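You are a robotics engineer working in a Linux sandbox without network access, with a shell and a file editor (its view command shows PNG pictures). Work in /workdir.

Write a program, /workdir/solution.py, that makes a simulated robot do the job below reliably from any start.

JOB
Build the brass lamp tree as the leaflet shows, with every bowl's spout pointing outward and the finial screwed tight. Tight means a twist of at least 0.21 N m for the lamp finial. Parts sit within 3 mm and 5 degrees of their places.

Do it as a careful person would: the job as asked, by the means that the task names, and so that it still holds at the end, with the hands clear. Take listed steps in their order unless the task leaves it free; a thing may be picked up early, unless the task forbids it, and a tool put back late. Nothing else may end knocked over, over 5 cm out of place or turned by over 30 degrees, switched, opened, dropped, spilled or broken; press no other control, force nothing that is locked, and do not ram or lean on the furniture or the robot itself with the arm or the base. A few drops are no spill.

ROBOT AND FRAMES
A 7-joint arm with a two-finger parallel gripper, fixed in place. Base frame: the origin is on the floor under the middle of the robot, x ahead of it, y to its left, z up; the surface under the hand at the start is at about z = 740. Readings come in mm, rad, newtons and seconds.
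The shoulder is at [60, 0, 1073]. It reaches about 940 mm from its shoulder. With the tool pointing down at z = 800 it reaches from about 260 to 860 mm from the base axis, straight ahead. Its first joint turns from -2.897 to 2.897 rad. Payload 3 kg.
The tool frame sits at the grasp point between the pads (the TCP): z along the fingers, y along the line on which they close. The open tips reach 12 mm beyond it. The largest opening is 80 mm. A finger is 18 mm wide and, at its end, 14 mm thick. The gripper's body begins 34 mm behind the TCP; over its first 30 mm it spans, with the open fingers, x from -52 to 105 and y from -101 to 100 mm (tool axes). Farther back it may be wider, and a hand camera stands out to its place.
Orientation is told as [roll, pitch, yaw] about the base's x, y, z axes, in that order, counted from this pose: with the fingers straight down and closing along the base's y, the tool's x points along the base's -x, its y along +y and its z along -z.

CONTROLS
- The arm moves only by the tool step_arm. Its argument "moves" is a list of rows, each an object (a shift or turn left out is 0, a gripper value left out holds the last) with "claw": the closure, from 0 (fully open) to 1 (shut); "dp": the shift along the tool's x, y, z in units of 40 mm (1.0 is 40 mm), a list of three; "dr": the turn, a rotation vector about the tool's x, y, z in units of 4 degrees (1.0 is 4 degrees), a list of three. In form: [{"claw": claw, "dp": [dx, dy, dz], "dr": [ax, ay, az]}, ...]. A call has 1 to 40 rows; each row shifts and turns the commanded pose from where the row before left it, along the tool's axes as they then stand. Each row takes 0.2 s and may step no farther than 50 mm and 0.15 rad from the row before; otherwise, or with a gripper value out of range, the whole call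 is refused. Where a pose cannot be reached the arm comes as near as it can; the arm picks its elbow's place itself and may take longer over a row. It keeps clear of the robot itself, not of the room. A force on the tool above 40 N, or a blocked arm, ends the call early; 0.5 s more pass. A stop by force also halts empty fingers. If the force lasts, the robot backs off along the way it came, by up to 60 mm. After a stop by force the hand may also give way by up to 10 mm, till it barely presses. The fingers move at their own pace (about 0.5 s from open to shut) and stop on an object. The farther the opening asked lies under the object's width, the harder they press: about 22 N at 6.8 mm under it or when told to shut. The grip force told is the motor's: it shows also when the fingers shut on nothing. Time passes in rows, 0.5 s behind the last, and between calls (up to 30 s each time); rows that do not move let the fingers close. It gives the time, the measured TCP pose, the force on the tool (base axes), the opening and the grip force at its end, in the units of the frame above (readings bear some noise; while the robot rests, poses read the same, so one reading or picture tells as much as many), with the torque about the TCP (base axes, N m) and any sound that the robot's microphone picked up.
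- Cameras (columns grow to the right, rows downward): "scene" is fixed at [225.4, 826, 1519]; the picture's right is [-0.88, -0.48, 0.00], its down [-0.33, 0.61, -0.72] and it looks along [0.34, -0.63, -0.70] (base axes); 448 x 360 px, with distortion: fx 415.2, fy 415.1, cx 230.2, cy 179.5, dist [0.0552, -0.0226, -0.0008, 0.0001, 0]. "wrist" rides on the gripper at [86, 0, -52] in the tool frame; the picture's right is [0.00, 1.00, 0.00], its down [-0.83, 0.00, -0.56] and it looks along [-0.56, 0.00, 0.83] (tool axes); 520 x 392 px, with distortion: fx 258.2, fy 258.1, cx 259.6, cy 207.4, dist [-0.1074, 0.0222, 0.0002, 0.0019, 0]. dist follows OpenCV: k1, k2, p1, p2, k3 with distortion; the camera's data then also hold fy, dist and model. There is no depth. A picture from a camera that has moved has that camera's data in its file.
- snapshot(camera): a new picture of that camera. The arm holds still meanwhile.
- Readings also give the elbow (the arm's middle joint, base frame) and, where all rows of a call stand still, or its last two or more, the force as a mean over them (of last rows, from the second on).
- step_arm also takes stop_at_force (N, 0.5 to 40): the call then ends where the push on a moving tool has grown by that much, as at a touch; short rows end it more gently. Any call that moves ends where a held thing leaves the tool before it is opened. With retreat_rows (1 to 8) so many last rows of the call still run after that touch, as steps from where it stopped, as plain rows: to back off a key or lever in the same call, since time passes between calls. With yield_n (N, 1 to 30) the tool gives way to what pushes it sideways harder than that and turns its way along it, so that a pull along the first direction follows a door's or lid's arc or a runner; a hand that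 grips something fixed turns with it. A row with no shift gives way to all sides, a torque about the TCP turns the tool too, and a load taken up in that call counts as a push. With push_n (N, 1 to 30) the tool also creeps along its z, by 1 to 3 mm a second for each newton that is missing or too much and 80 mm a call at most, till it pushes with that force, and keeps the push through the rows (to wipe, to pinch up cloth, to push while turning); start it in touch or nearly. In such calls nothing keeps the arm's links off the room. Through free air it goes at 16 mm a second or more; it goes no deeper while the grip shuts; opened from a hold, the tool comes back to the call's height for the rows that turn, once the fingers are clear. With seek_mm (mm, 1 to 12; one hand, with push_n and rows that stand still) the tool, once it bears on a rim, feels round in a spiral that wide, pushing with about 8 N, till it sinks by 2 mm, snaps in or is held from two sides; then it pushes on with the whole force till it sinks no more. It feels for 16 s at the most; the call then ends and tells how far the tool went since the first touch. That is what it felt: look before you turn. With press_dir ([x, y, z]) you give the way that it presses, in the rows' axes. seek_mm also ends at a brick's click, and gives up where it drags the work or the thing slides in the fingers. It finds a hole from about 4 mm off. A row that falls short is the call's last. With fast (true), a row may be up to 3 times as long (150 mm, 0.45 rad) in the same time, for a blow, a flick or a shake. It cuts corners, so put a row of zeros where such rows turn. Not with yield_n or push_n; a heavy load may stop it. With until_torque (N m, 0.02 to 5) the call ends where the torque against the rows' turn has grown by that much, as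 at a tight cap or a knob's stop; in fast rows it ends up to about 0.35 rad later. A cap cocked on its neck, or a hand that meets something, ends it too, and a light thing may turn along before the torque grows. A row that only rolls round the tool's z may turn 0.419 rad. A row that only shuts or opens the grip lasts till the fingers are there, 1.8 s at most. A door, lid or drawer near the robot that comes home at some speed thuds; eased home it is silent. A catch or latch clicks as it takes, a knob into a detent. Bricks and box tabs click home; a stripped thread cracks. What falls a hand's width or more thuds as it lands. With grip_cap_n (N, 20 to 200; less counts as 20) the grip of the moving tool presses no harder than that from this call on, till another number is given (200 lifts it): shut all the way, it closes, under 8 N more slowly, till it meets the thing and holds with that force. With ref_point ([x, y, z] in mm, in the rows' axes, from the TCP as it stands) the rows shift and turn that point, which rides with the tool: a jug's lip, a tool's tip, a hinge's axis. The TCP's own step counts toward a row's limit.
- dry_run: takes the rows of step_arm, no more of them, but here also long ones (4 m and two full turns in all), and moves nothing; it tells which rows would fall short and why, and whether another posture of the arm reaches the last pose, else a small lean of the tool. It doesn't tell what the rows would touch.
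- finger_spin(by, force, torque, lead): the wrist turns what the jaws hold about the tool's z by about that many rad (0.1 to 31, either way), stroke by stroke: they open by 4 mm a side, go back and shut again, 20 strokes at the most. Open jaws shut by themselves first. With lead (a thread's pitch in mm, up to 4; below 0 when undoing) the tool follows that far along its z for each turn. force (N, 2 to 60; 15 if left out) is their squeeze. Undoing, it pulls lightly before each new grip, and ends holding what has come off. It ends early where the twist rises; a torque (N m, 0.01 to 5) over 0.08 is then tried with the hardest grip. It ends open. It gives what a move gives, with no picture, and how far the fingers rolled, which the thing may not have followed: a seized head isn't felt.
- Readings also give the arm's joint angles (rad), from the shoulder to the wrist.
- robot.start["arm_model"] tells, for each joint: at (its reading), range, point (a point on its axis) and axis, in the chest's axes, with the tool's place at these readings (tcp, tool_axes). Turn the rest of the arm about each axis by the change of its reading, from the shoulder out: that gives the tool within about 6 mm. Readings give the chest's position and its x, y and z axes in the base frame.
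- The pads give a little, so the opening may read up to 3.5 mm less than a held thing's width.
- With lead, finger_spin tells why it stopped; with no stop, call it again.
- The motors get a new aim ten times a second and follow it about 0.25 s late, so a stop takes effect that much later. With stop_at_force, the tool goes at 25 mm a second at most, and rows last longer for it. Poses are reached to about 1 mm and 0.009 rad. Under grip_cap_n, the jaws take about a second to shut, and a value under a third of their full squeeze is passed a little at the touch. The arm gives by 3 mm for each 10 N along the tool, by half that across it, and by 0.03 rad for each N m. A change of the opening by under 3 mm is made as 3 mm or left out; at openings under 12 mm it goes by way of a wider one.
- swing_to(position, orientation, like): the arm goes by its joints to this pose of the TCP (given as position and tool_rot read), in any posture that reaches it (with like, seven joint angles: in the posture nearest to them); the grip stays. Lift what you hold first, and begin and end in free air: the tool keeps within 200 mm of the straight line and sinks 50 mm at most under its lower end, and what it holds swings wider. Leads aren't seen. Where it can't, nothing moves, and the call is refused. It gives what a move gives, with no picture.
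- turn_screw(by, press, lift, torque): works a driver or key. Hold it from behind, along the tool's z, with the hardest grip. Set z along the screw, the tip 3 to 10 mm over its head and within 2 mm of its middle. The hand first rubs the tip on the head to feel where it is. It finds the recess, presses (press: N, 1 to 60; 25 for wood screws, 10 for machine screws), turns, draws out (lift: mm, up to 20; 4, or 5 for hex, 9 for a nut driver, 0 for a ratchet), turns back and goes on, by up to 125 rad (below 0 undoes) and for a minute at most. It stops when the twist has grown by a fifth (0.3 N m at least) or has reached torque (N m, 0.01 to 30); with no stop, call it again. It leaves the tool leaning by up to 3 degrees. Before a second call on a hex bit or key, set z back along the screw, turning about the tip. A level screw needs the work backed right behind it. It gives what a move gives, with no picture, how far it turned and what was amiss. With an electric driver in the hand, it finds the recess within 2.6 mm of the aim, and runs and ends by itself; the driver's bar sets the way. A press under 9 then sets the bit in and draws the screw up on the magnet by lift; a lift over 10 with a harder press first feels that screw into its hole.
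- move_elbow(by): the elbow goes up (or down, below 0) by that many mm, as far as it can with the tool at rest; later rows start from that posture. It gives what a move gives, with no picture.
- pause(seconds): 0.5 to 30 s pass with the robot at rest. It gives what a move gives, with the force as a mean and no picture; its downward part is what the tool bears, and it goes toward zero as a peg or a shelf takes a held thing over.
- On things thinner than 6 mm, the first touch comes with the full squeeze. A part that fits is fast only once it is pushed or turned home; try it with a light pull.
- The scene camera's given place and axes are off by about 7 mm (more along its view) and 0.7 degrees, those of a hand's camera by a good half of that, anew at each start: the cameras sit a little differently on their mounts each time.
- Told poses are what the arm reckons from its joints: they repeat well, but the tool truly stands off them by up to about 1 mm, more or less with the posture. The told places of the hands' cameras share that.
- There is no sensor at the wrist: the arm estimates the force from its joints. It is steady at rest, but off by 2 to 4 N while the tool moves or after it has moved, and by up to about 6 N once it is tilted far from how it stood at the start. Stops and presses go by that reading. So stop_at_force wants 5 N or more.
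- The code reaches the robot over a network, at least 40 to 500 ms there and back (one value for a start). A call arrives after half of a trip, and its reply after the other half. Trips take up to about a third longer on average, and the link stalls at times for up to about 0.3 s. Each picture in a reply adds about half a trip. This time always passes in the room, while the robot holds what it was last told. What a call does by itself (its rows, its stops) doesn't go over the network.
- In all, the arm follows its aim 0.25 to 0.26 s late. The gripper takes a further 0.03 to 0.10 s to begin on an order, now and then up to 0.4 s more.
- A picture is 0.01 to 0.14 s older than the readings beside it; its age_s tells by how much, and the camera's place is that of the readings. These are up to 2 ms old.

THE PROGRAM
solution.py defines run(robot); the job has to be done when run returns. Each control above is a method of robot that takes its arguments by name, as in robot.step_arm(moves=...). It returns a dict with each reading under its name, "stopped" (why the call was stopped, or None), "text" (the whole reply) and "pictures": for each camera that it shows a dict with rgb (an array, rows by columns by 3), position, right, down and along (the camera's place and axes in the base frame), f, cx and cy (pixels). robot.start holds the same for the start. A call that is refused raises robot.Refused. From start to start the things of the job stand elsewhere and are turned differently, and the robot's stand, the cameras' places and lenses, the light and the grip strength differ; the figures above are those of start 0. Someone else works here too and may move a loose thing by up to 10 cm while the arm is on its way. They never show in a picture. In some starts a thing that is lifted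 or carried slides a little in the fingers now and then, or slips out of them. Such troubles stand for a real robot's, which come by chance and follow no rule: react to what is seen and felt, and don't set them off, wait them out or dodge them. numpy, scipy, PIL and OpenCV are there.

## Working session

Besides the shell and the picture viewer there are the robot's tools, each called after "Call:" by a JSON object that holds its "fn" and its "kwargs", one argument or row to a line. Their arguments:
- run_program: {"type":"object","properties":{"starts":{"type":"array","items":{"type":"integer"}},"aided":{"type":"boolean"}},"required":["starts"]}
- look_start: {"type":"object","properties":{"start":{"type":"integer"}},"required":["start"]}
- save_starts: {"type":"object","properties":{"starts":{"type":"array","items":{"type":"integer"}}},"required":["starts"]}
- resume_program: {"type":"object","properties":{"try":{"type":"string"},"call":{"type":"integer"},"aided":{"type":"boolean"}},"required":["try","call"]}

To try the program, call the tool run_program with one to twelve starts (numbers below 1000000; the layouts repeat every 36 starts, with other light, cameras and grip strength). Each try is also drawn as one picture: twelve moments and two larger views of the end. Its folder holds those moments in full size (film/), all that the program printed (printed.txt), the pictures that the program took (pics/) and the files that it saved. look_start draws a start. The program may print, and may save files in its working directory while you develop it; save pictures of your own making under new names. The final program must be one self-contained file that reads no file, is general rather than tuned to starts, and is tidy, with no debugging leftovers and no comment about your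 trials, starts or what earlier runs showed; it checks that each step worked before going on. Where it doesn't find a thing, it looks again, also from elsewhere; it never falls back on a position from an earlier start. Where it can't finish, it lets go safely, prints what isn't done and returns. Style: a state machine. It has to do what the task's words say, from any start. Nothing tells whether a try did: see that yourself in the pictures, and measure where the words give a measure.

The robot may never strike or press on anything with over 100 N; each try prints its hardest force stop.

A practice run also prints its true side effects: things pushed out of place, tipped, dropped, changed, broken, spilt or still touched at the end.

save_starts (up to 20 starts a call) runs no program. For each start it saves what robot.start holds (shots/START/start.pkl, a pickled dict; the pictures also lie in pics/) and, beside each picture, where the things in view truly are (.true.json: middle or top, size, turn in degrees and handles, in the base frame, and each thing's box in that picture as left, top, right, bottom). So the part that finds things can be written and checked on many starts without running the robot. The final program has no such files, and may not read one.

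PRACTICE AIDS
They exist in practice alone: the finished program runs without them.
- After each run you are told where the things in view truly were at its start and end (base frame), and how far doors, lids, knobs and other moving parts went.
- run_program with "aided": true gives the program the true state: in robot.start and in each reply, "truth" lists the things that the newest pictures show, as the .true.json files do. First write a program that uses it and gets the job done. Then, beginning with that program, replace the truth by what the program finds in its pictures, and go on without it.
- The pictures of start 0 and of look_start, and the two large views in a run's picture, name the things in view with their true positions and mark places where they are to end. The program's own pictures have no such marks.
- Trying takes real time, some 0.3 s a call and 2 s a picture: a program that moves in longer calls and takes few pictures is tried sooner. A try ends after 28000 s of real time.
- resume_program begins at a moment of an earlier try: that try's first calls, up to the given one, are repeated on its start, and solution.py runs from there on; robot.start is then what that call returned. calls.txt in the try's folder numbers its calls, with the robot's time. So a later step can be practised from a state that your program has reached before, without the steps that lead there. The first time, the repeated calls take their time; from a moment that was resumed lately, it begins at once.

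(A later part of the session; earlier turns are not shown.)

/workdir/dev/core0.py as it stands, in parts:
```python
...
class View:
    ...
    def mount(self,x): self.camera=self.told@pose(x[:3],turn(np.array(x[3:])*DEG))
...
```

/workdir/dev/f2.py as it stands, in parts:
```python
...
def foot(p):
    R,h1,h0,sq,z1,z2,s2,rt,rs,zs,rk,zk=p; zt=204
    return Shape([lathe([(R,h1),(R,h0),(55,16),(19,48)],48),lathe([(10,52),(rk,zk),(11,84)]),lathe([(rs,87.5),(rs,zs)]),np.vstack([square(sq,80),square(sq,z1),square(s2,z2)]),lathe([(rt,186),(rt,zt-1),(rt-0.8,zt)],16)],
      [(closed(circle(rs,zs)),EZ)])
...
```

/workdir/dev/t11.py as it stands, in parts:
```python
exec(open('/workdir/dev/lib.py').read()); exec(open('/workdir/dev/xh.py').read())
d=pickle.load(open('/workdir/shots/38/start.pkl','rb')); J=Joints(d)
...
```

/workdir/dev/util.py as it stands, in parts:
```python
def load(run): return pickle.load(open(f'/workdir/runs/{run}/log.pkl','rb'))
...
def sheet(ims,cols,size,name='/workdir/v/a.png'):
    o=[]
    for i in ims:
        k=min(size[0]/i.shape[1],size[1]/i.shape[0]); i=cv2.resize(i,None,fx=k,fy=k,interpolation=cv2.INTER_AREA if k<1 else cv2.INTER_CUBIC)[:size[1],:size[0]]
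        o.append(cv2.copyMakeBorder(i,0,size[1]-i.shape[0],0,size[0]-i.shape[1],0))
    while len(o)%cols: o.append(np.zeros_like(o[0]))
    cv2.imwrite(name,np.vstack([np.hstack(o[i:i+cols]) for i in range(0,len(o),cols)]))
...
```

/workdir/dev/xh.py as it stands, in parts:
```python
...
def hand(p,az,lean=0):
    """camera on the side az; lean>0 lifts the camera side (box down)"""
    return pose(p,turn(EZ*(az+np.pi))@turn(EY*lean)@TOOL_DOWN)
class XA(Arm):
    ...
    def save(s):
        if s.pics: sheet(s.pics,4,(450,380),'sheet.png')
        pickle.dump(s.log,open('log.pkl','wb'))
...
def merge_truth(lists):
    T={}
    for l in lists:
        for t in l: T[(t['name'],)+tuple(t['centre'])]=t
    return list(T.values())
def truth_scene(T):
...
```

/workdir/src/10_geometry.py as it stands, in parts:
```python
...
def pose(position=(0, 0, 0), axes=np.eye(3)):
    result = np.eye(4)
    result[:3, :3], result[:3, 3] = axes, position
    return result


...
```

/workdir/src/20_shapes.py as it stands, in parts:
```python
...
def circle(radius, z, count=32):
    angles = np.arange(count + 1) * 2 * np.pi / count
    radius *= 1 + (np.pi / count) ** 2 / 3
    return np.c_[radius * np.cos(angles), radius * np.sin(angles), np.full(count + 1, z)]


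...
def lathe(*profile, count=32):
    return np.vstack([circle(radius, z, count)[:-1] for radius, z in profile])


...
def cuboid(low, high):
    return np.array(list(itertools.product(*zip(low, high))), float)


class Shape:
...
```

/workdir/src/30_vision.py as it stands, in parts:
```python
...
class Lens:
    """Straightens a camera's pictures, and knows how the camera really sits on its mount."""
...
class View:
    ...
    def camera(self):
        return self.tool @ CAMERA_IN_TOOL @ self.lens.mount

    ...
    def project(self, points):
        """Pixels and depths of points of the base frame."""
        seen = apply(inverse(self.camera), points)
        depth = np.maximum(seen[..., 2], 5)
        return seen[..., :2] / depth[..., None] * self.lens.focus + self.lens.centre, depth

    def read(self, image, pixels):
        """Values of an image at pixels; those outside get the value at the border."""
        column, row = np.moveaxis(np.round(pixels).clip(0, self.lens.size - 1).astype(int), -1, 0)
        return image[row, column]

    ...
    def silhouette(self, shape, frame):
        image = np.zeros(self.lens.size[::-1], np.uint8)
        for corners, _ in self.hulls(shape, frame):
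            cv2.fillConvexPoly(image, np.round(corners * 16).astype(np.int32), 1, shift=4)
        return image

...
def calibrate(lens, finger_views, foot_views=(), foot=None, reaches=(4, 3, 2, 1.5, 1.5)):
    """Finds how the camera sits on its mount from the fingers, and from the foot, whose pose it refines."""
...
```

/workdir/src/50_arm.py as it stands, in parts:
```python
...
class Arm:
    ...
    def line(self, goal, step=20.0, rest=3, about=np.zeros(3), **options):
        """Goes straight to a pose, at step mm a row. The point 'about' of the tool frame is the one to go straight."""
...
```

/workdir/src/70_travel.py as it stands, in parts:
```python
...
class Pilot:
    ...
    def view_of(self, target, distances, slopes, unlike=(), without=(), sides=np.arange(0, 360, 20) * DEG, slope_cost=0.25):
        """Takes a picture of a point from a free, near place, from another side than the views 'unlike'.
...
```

```bash
cd /workdir; cat dev/lib.py dev/util.py dev/xh.py dev/mk.sh dev/x4.py dev/xc.py dev/lp.py
```

```text
import glob,pickle,json,sys,time,os
for _f in sorted(glob.glob('/workdir/src/*.py')): exec(compile(open(_f).read(),_f,'exec'))
np.set_printoptions(suppress=True,linewidth=200)
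exec(open('/workdir/dev/util.py').read())
def load(run): return pickle.load(open(f'/workdir/runs/{run}/log.pkl','rb'))
def tool_of(e): return pose(e['position'],Rotation.from_euler('xyz',e['tool_rot']).as_matrix()@np.diag([-1.,1,-1]))
def view_of(lens,e):
    v=View(lens,e['pictures']['wrist'],tool_of(e),e['grip_width']); v.e=e; return v
def draw(v,items,S=3,margin=12,crop=True,others=()):
    im=cv2.resize((255*(v.rgb[:,:,::-1]/255)**0.8).astype(np.uint8),None,fx=S,fy=S,interpolation=cv2.INTER_CUBIC); U=[np.zeros((0,2))]
    for sh,T in items:
        u=v.project(apply(T,v.outline(sh,T,v.depths(others) if others else None)[0]))[0]; U.append(u)
        for p in u: cv2.circle(im,tuple(np.round(((p+0.5)*S-0.5)*8).astype(int)),7,(0,255,0),-1,cv2.LINE_AA,3)
    U=np.vstack(U)
    if crop and len(U):
        lo=np.maximum((U.min(0)-margin)*S,0).astype(int); hi=((U.max(0)+margin)*S).astype(int); im=im[lo[1]:hi[1],lo[0]:hi[0]]
    return im
def sheet(ims,cols,size,name='/workdir/v/a.png'):
    o=[]
    for i in ims:
        k=min(size[0]/i.shape[1],size[1]/i.shape[0]); i=cv2.resize(i,None,fx=k,fy=k,interpolation=cv2.INTER_AREA if k<1 else cv2.INTER_CUBIC)[:size[1],:size[0]]
        o.append(cv2.copyMakeBorder(i,0,size[1]-i.shape[0],0,size[0]-i.shape[1],0))
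    while len(o)%cols: o.append(np.zeros_like(o[0]))
    cv2.imwrite(name,np.vstack([np.hstack(o[i:i+cols]) for i in range(0,len(o),cols)]))
def ps(T):
    z=T[:3,2]; return '[%.1f %.1f %.1f yaw %.1f tilt %.1f@%.0f]'%(*T[:3,3],heading(T[:3,0])/DEG,tilt(T)/DEG,heading(z)/DEG)
def dps(A,B):
    return 'd%s r%s'%((A[:3,3]-B[:3,3]).round(1),(turn_vector(A[:3,:3]@B[:3,:3].T)/DEG).round(1))
# ---- experiment harness
LOGF=None
def say(*a): print(*a,file=open('log.txt','a'))
SHAPES=dict(wide=cross_shape(88,26,(33.7,61.6),0),narrow=cross_shape(60,24,(25.6,41),np.pi/4),brass=bowl_shape((8.4,14.2,18.5,20.2,20.7,20.7),8),copper=bowl_shape((7.9,12.1,15.1,17.1,17.4,17.2),7.1),stem=stem_shape(),finial=finial_shape(),foot=FOOT_SHAPE)
TN=dict(wide='wide lamp cross',narrow='narrow lamp cross',brass='brass lamp bowl',copper='copper lamp bowl',stem='lamp stem',finial='lamp finial',foot='lamp tree foot')
def truth_pose(k,t):
    R=turn(EZ*(t['yaw']-(90 if k in('brass','copper') else 0))*DEG)
    mid={'brass':(4,0,13.5),'copper':(3.5,0,13.5)}.get(k,(0,0,t['size'][2]/2))
    return pose(np.array(t['centre'])-R@mid,R)
def hand(p,az,lean=0):
    """camera on the side az; lean>0 lifts the camera side (box down)"""
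    return pose(p,turn(EZ*(az+np.pi))@turn(EY*lean)@TOOL_DOWN)
class XA(Arm):
    def __init__(s,robot):
        s.truth=robot.start.get('truth',[]); s.pics=[]; s.log=[]; super().__init__(robot)
    def note(s,r,aim=None):
        super().note(r,aim); s.last=r
        if r['stopped']: say('   STOP',r['stopped'])
    def look(s,tag=''):
        s.rest(); r=s.robot.snapshot(camera='wrist'); s.seen=r.get('truth',[])
        s.log.append({'tag':tag,**s.last,**r}); return View(s.lens,r['pictures']['wrist'],s.tool,s.width)
    def st(s,tag): say(tag,'tool',s.tool[:3,3].round(1),'err',dps(s.tool,s.aim),'w',s.width,'F',s.force,'M',s.last['ft_torque'],'t',s.last['clock'])
    def sw(s,goal):
        q,ok=s.joints.inverse([goal])
        if not ok[0]: say('NO IK',ps(goal),q.round(2))
        s.swing(goal,q[0]); say('swing',(s.angles-q[0]).round(2),s.angles.round(2))
    def via(s,goal,z=1020):
        if s.tool[2,3]<z-5: s.line(shifted(s.aim,EZ*(z-s.aim[2,3])),step=30,rest=0)
        s.sw(shifted(goal,EZ*max(0,z-goal[2,3])))
        if goal[2,3]<z: s.line(goal,step=30)
    def cam(s,target,dist,az,elev):
        T=hand((0,0,0),az,(elev-55.8)*DEG); C=T@CAMERA_IN_TOOL
        return shifted(T,np.array(target)-C[:3,2]*dist-C[:3,3])
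    def calib(s):
        V=[]
        for w in (80,45,15): s.grip(w); V.append(s.look('fingers'))
        s.grip(80); calibrate(s.lens,V,reaches=(20,16,12,8,6,4,3,2,1.5)); say('mount',s.lens.mount[:3,3].round(2),(turn_vector(s.lens.mount[:3,:3])/DEG).round(2)); return V
    def tr(s,k,src=None): return [truth_pose(k,t) for t in (src or s.truth) if t['name']==TN[k]]
    def tell(s,k): say('   truth',[(t['centre'],t['yaw'],t['tilt']) for t in s.seen if t['name']==TN[k]])
    def show(s,v,items): s.pics.append(draw(v,items,S=2,margin=40))
    def save(s):
        if s.pics: sheet(s.pics,4,(450,380),'sheet.png')
        pickle.dump(s.log,open('log.pkl','wb'))
def keep(name,obj): pickle.dump(obj,open('/workdir/dev/state_%s.pkl'%name,'wb'))
def kept(name): return pickle.load(open('/workdir/dev/state_%s.pkl'%name,'rb'))
KN=dict(wide=WIDE,narrow=NARROW,brass=BRASS,copper=COPPER,stem=STEM,finial=FINIAL)
FOOT=Kind('foot',FOOT_SHAPE,'brass',4,[0],[])
def merge_truth(lists):
    T={}
    for l in lists:
        for t in l: T[(t['name'],)+tuple(t['centre'])]=t
    return list(T.values())
def truth_scene(T):
    sc=Scene()
    for t in T:
        if 'board' in t['name']: sc.boards.append(pose(t['centre'][:2]+[756],turn(EZ*t['yaw']*DEG)))
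        if 'leaflet' in t['name']: sc.leaflet=pose(t['centre'][:2]+[740])@spin((t['yaw']+90)*DEG)@pose((-96.5,0,0))@spin(LEAFLET_LEAN,EY)
        if t['name']==TN['foot']: sc.foot=Part(FOOT,truth_pose('foot',t))
        for k in KN:
            if t['name']==TN[k]: sc.loose.append(Part(KN[k],truth_pose(k,t))); sc.loose[-1].t=t
    sc.furnish(); return sc
#!/bin/bash
# mk.sh experiment.py : builds an experiment as solution.py
cd /workdir; (echo "import pickle,time"; cat src/*.py dev/util.py dev/xh.py; echo "np.set_printoptions(suppress=True,linewidth=200)"; cat dev/$1) > solution.py
def run(robot):
    a=XA(robot); a.t0=time.time()
    try: go(a)
    finally: pickle.dump({k:robot.start[k] for k in robot.start if k!='truth'},open('start.pkl','wb')); a.save(); say('real',time.time()-a.t0)
def go(a):
    c=a.robot.start['pictures']['scene']; p=c['position']+c['along']*(740-c['position'][2])/c['along'][2]; sh=a.joints.shoulder*[1,1,0]; b=heading(p-sh)
    a.line(shifted(a.aim,EZ*max(0,1045-a.aim[2,3])),step=30,rest=0)
    a.sw(hand(sh+level(b)*330+EZ*1010,b+np.pi,20*DEG)); G=a.calib()
    for r,az,el in [(450,0,80),(450,-45,80),(760,-39,70),(760,-13,70),(760,13,70),(760,39,70),(450,45,80)]:
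        a.sw(looking(sh+level(b+az*DEG)*r+EZ*740,410,b+az*DEG+np.pi,el*DEG)); a.look('survey')
    sc=truth_scene(merge_truth([e['truth'] for e in a.log if e['tag']=='survey'])); P=Pilot(a,sc); say(len(sc.loose),len(sc.boards),sc.leaflet is not None)
    left=list(sc.loose); a.look0=a.look
    while left:
        part=min(left,key=lambda p:np.linalg.norm(p.middle-a.tool[:3,3])); left.remove(part); t=part.t
        if part.kind in (BRASS,COPPER) and t['tilt']==0 and np.random.rand()<0.5: continue
        a.look=lambda:a.look0(part.kind.name); V=[]; t0=time.process_time()
        d=(210,260) if part.kind in(WIDE,NARROW) else (150,190,240)
        try:
            V.append(P.view_of(np.array(t['centre']),d,(75,85,62)))
            V.append(P.view_of(np.array(t['centre']),d,(45,55,38,70),V))
        except Trouble as e: say('TROUBLE',e)
        say(part.kind.name,t['centre'],[v.tool[:3,3].round() for v in V],round(time.process_time()-t0,1),a.last['clock'])
def run(robot):
    a=XA(robot)
    try: go(a)
    finally: a.save()
def best(a,goals):
    n=len(goals[0]); q,ok=a.joints.inverse([g for G in goals for g in G]); c=(a.joints.strain(q)+9*~ok).reshape(-1,n).sum(1); return int(np.argmin(c))
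def pick(a,k,T,rel,width):
    S=SHAPES[k]; a.grip(width); g=T@inverse(rel)
    a.via(shifted(g,EZ*50)); v=a.look(k); T2,s=fit(S,T,[v],(3,3,.5,.3,.3,3)); say(k,dps(T2,T),round(s,2)); T=T2; g=T@inverse(rel)
    a.line(shifted(g,EZ*15),step=15); a.home_in(g); a.rest(); f0=a.force; a.grip(0); a.rest(); a.st('gripped')
    rel=inverse(a.tool)@T
    a.line(shifted(a.aim,EZ*60),step=15); v=a.look(k+' held'); a.st('lifted')
    T2,s=fit(S,v.tool@rel,[v],(3,3,3,5,5,5)); say('in hand',dps(T2,v.tool@rel),round(s,2)); return inverse(v.tool)@T2
def hover(a,k,rel,base,BS,local,others=()):
    S=SHAPES[k]; a.via(base@pose((0,0,10))@local@inverse(rel),1020)
    v=a.look(k+' hover'); T2,s=fit(S,v.tool@rel,[v],(3,3,3,5,5,5)); say('in hand',dps(T2,v.tool@rel),round(s,2)); rel=inverse(v.tool)@T2
    f2,s=fit(BS,base,[v],(2,2,.3,.1,.1,.1 if BS is FOOT_SHAPE else 2),others=[(S,T2),*others]); say('base',dps(f2,base),round(s,2)); a.pics.append(draw(v,[(S,T2),(BS,f2)],S=2))
    top=f2@local@inverse(rel); a.home_in(top); a.st('aligned'); return top,rel
def down(a,top,dzs,force):
    for dz in dzs:
        ok=a.line(shifted(a.aim,EZ*(top[2,3]-dz-a.aim[2,3])),step=5,stop_at_force=force); a.st('down %d'%dz)
        if not ok: break
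def leave(a,k,width):
    a.look(k+' in'); a.tell(k); a.tell('foot'); a.grip(width); 
    if 'sound' in a.text or 'hear' in a.text: say(a.text)
    a.line(a.aim@pose((0,0,-50))); a.line(shifted(a.aim,EZ*40)); a.look(k+' after'); a.tell(k)

def begin(a):
    G=a.calib(); foot=a.tr('foot')[0]; b=heading(foot[:3,3]-a.joints.shoulder); F=[]
    for az,el in ((160,40),(250,45)):
        a.via(a.cam(foot[:3,3]+EZ*140,170,b+az*DEG,el),1040); F.append(a.look('foot'))
    foot=calibrate(a.lens,G,F,foot); say('foot',ps(foot)); return foot,b
exec(open('/workdir/dev/lib.py').read())
L=load(sys.argv[1]); idx=[int(i) for i in sys.argv[2:]] or range(len(L)); ims=[]
for i in idx:
    e=L[i]; im=e['pictures']['wrist']['rgb'][:,:,::-1].copy(); cv2.putText(im,'%d %s'%(i,e['tag']),(4,16),0,0.6,(0,255,0),2); ims.append(im)
sheet(ims,4,(480,362))
```

```bash
cd /workdir
python dev/lp.py 014_start37 3 4 5 6 7 8 9 10 11 12 13 14; python - <<'E'
import pickle
L=pickle.load(open('/workdir/runs/014_start37/log.pkl','rb'))
print(len(L)); print([t for t in L[3]['truth']][:3])
s=pickle.load(open('/workdir/runs/014_start37/start.pkl','rb')); print(s.keys())
E
```

```text
32
[{'name': 'lamp tree foot', 'centre': [614.0, 33.0, 842.0], 'size': [146.0, 146.0, 204.0], 'yaw': 84.0, 'tilt': 0, 'foot_top_z': [740.0, 944.0]}, {'name': 'brass lamp bowl', 'centre': [465.0, 521.0, 749.0], 'size': [42.0, 50.0, 27.0], 'yaw': 159.0, 'tilt': 43, 'foot_top_z': [717.0, 782.0]}, {'name': 'brass lamp bowl', 'centre': [519.0, 329.0, 759.0], 'size': [42.0, 50.0, 27.0], 'yaw': 85.0, 'tilt': 0, 'foot_top_z': [746.0, 773.0]}]
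dict_keys(['stopped', 'text', 'clock', 'position', 'tool_rot', 'wrist_force', 'ft_torque', 'grip_width', 'gripper_force', 'joint angles', 'elbow', 'chest position', 'chest axes', 'pictures', 'arm_model'])
```

View /workdir/v/a.png

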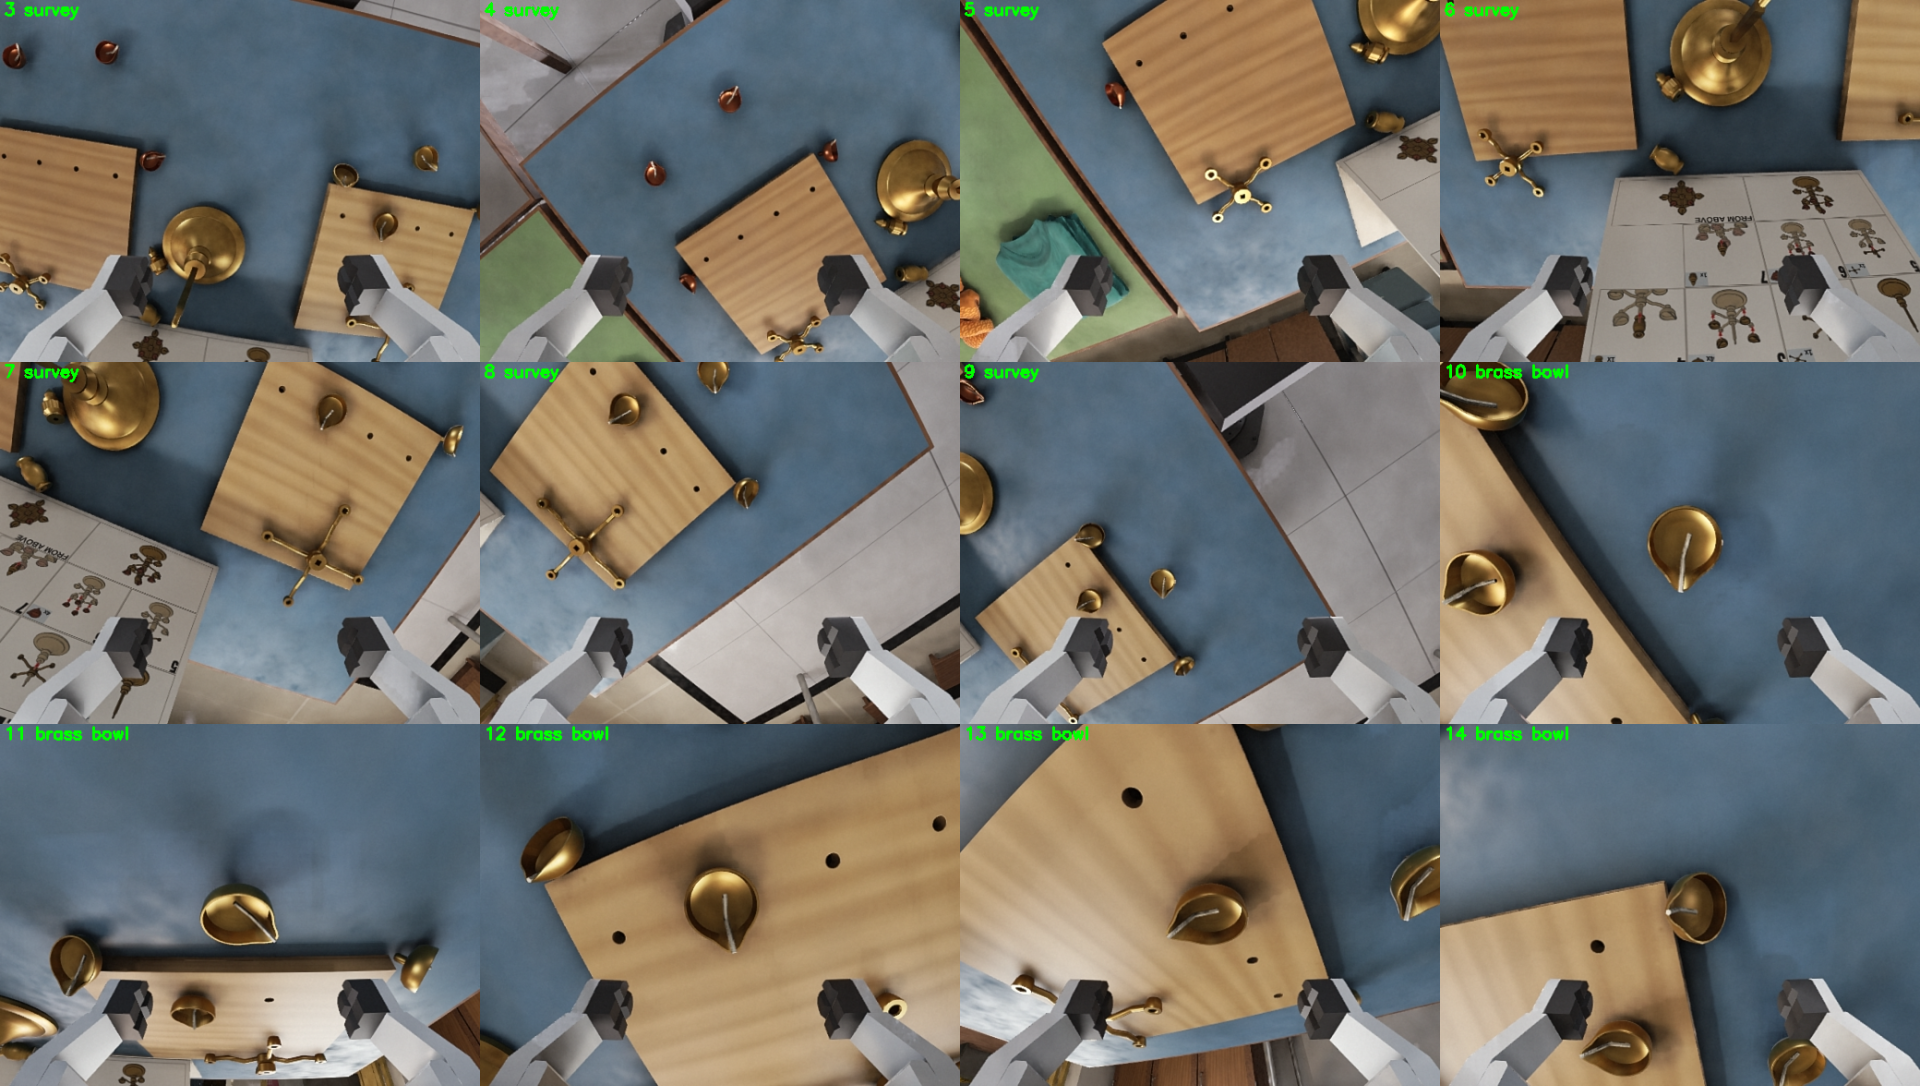

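```bash
cd /workdir; cat > dev/ds.py <<'E'
exec(open('/workdir/dev/lib.py').read())
_h=open('/workdir/dev/xh.py').read(); exec(_h[_h.index('SHAPES='):_h.index('def hand(')]); exec(_h[_h.index('KN=dict'):])
RUNS=['013_start%d'%s for s in (41,42,46)]+['014_start%d'%s for s in (37,48,49,54,55,57,58,61,62,63,69,70)]
def dataset(run):
    L=load(run); lens=Lens(L[0]['pictures']['wrist']); f='/workdir/runs/%s/mount.npy'%run
    if os.path.exists(f): lens.mount=np.load(f)
    else:
        calibrate(lens,[view_of(lens,e) for e in L[:3]],reaches=(20,16,12,8,6,4,3,2,1.5)); np.save(f,lens.mount)
    T=merge_truth([e['truth'] for e in L if e['tag']=='survey'])
    return L,lens,T
E
cat > dev/c1.py <<'E'
exec(open('/workdir/dev/ds.py').read())
ims=[]
for run in RUNS:
    L,lens,T=dataset(run); sc=truth_scene(T)
    im=np.full((400,400,3),255,np.uint8)
    def put(px,col,n=1500):
        if not len(px): return
        px=px[np.random.choice(len(px),min(n,len(px)),replace=False)]
        l=np.log(px+8); x=(l[:,0]-l[:,1]); y=(l[:,1]-l[:,2])
        for a,b in zip(x,y): cv2.circle(im,(int(130+a*200),int(290-b*200)),0,col,-1)
    P={k:[] for k in ('table','wood','brass','copper','finger')}
    for e in L[3:10]:
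        v=view_of(lens,e); k=np.ones((3,3),np.uint8)
        allp=np.zeros(v.usable.shape,np.uint8)
        for p in sc.loose+[sc.foot]:
            s=v.silhouette(*p.drawn); allp|=cv2.dilate(s,np.ones((13,13),np.uint8))
            if p is sc.foot or p.t['tilt']==0: P[p.kind.metal].append(v.rgb[(cv2.erode(s,k)>0)&v.usable][::(10 if p is sc.foot else 1)])
        for b in sc.boards:
            s=v.silhouette(Shape([cuboid((-130,-130,-1),(130,130,0))]),b); P['wood'].append(v.rgb[(s>0)&(allp==0)&v.usable])
        s=v.silhouette(Shape([lathe((130,0),(130,1))]),pose(sc.foot.frame[:3,3]*[.65,.65,1])); P['table'].append(v.rgb[(s>0)&(allp==0)&v.usable])
        P['finger'].append(v.rgb[(cv2.erode(v.silhouette(v.fingers,v.tool),k)>0)&lens.covered&(v.rgb.mean(2)>100)])
    for k,c in zip(P,((255,0,0),(0,160,0),(0,170,255),(0,0,200),(0,0,0))): put(np.vstack(P[k]),c)
    cv2.line(im,(130,0),(130,400),(200,200,200)); cv2.line(im,(0,290),(400,290),(200,200,200)); cv2.putText(im,run,(4,16),0,.5,(0,0,0))
    ims.append(im)
sheet(ims,5,(380,380))
E
time python dev/c1.py
```

```text
real	0m6.175s
user	0m6.456s
sys	0m0.435s
```

View /workdir/v/a.png

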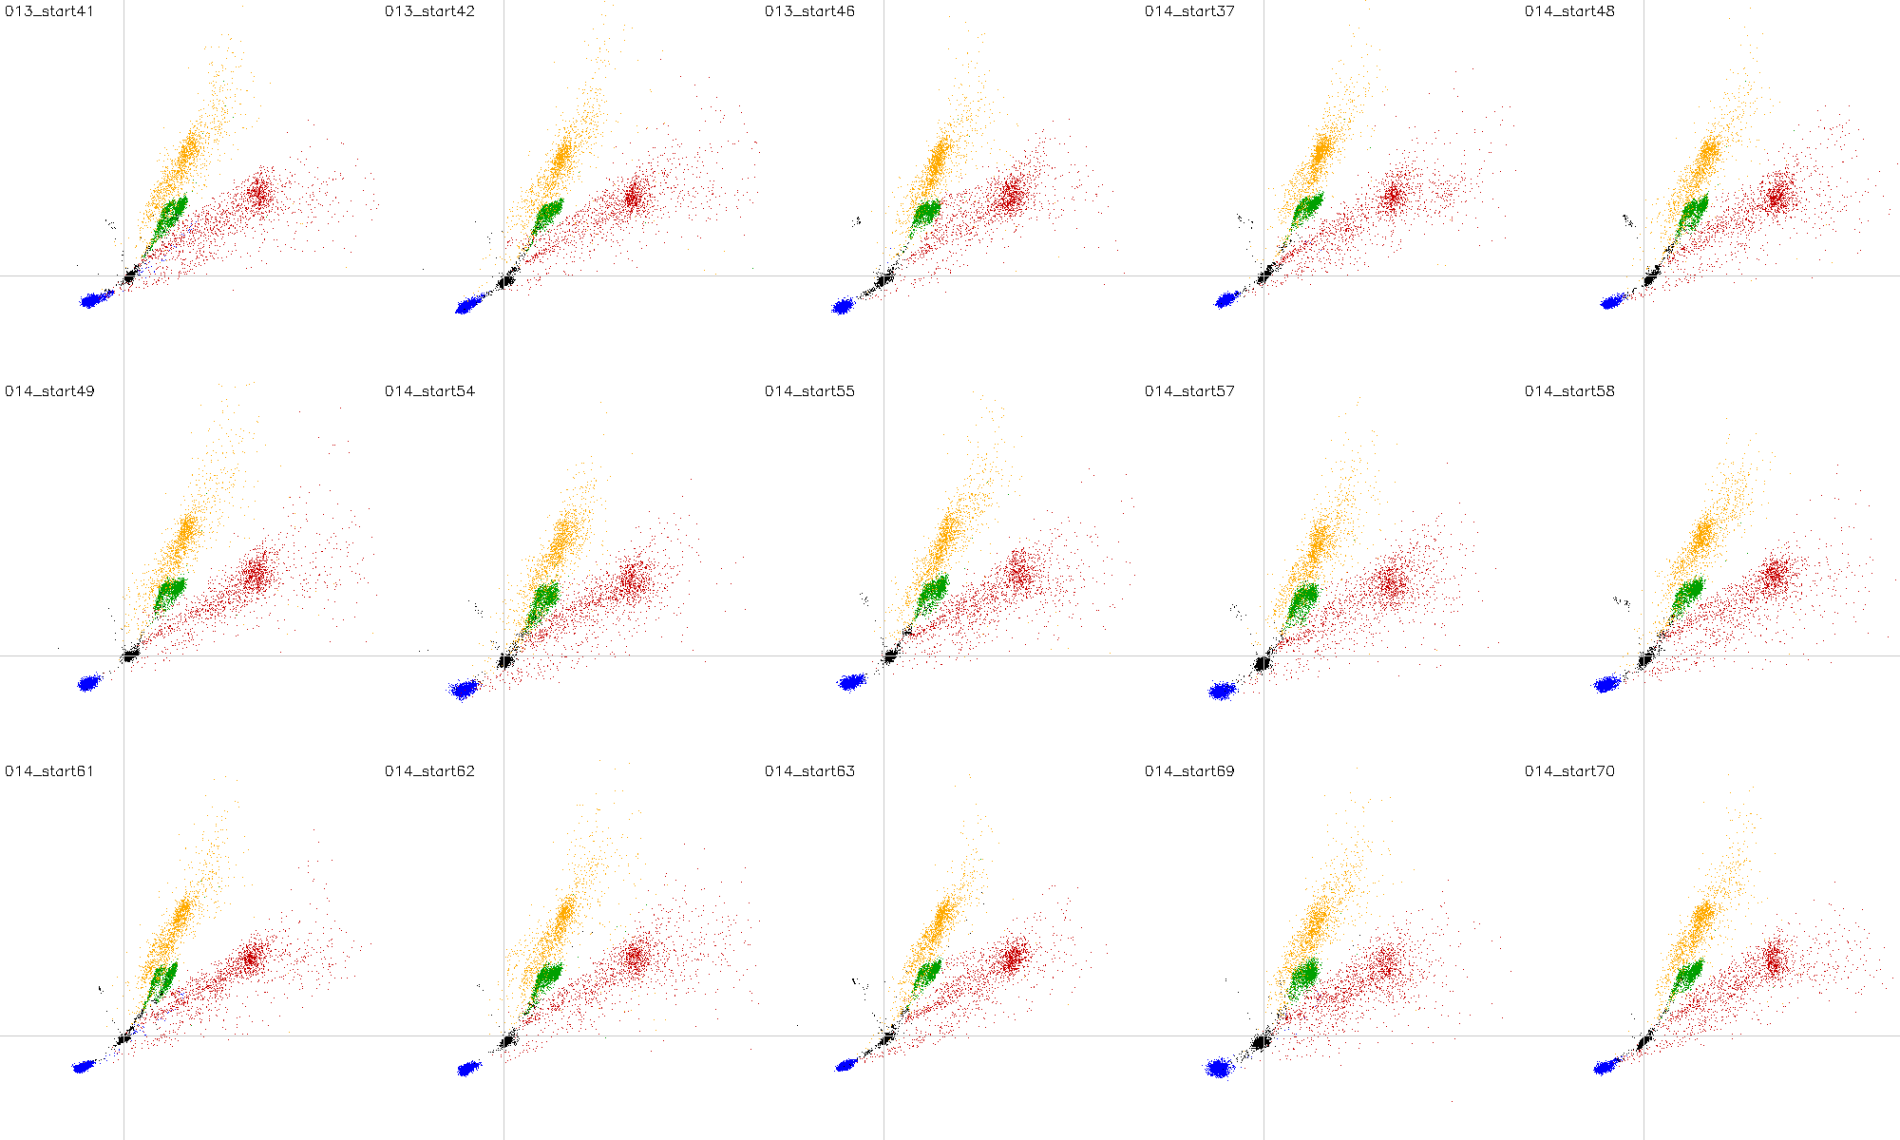

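```bash
cd /workdir; cat > dev/c2.py <<'E'
exec(open('/workdir/dev/ds.py').read())
TINTS = {'cloth': [(-0.35, -0.28), (-0.12, -0.09)], 'grey': [(0, 0), (0.04, 0.05)], 'wood': [(0.15, 0.2), (0.22, 0.33), (0.27, 0.35)],
         'brass': [(0.13, 0.4), (0.32, 0.6), (0.5, 1.0), (0.6, 1.6)], 'copper': [(0.3, 0.15), (0.68, 0.42), (1.5, 0.6)]}
def table():
    g=np.stack(np.meshgrid(np.arange(256),np.arange(256),indexing='ij'),-1)/100-0.6
    D=[]
    for k,l in TINTS.items():
        pts=np.vstack([np.linspace(a,b,40) for a,b in zip(l,l[1:])]); D.append(np.linalg.norm(g[:,:,None]-pts,axis=-1).min(-1))
    D=np.stack(D,-1); w=np.exp(-(D-D.min(-1,keepdims=True))/0.02); w/=w.sum(-1,keepdims=True)
    return (w*np.exp(-(D/0.25)**4)).astype(np.float32)
LUT=table()
def classes(v,white):
    l=np.log(cv2.GaussianBlur(v.rgb,(0,0),0.7)+8)-white; i=np.clip(np.round((l[...,:2]-l[...,1:]+0.6)*100),0,255).astype(int)
    return LUT[i[...,0],i[...,1]]
COL=np.array([(160,60,0),(200,200,200),(0,110,0),(0,220,255),(0,0,255)],float)
def white_of(v):
    m=(cv2.erode(v.silhouette(v.fingers,v.tool),np.ones((3,3),np.uint8))>0)&v.lens.covered&(v.rgb.mean(2)>100)
    w=np.median(np.log(v.rgb[m]+8)-np.log(v.rgb[m][:,1:2]+8),0); return w
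if __name__=='__main__':
  ims=[]
  for run in RUNS[int(sys.argv[1]):int(sys.argv[2])]:
    L,lens,T=dataset(run); V=[view_of(lens,e) for e in L[3:10]]; w=np.median([white_of(v) for v in V],0); print(w.round(3))
    G=np.stack(np.meshgrid(np.arange(1100,-200,-2.),np.arange(950,-950,-2.),[752.],indexing='ij'),-1)[:,:,0]
    S=0;W=1e-6
    for v in V:
        u,d=v.project(G); wt=v.read(v.usable,u)*((v.camera[2,3]-752)/np.linalg.norm(G-v.camera[:3,3],axis=-1))**4
        S=S+v.read(classes(v,w),u)*wt[...,None]; W=W+wt
    ims.append(((S/W[...,None])@COL).clip(0,255).astype(np.uint8))
  sheet(ims,3,(640,440))
E
time python dev/c2.py 0 9
```

```text
[0.031 0.    0.007]
[0.    0.    0.032]
[-0.003  0.     0.028]
[-0.001  0.     0.009]
[0.032 0.    0.017]
[0.022 0.    0.008]
[0.007 0.    0.028]
[0.033 0.    0.006]
[-0.01   0.     0.045]
real	0m12.090s
user	0m11.859s
sys	0m0.772s
```

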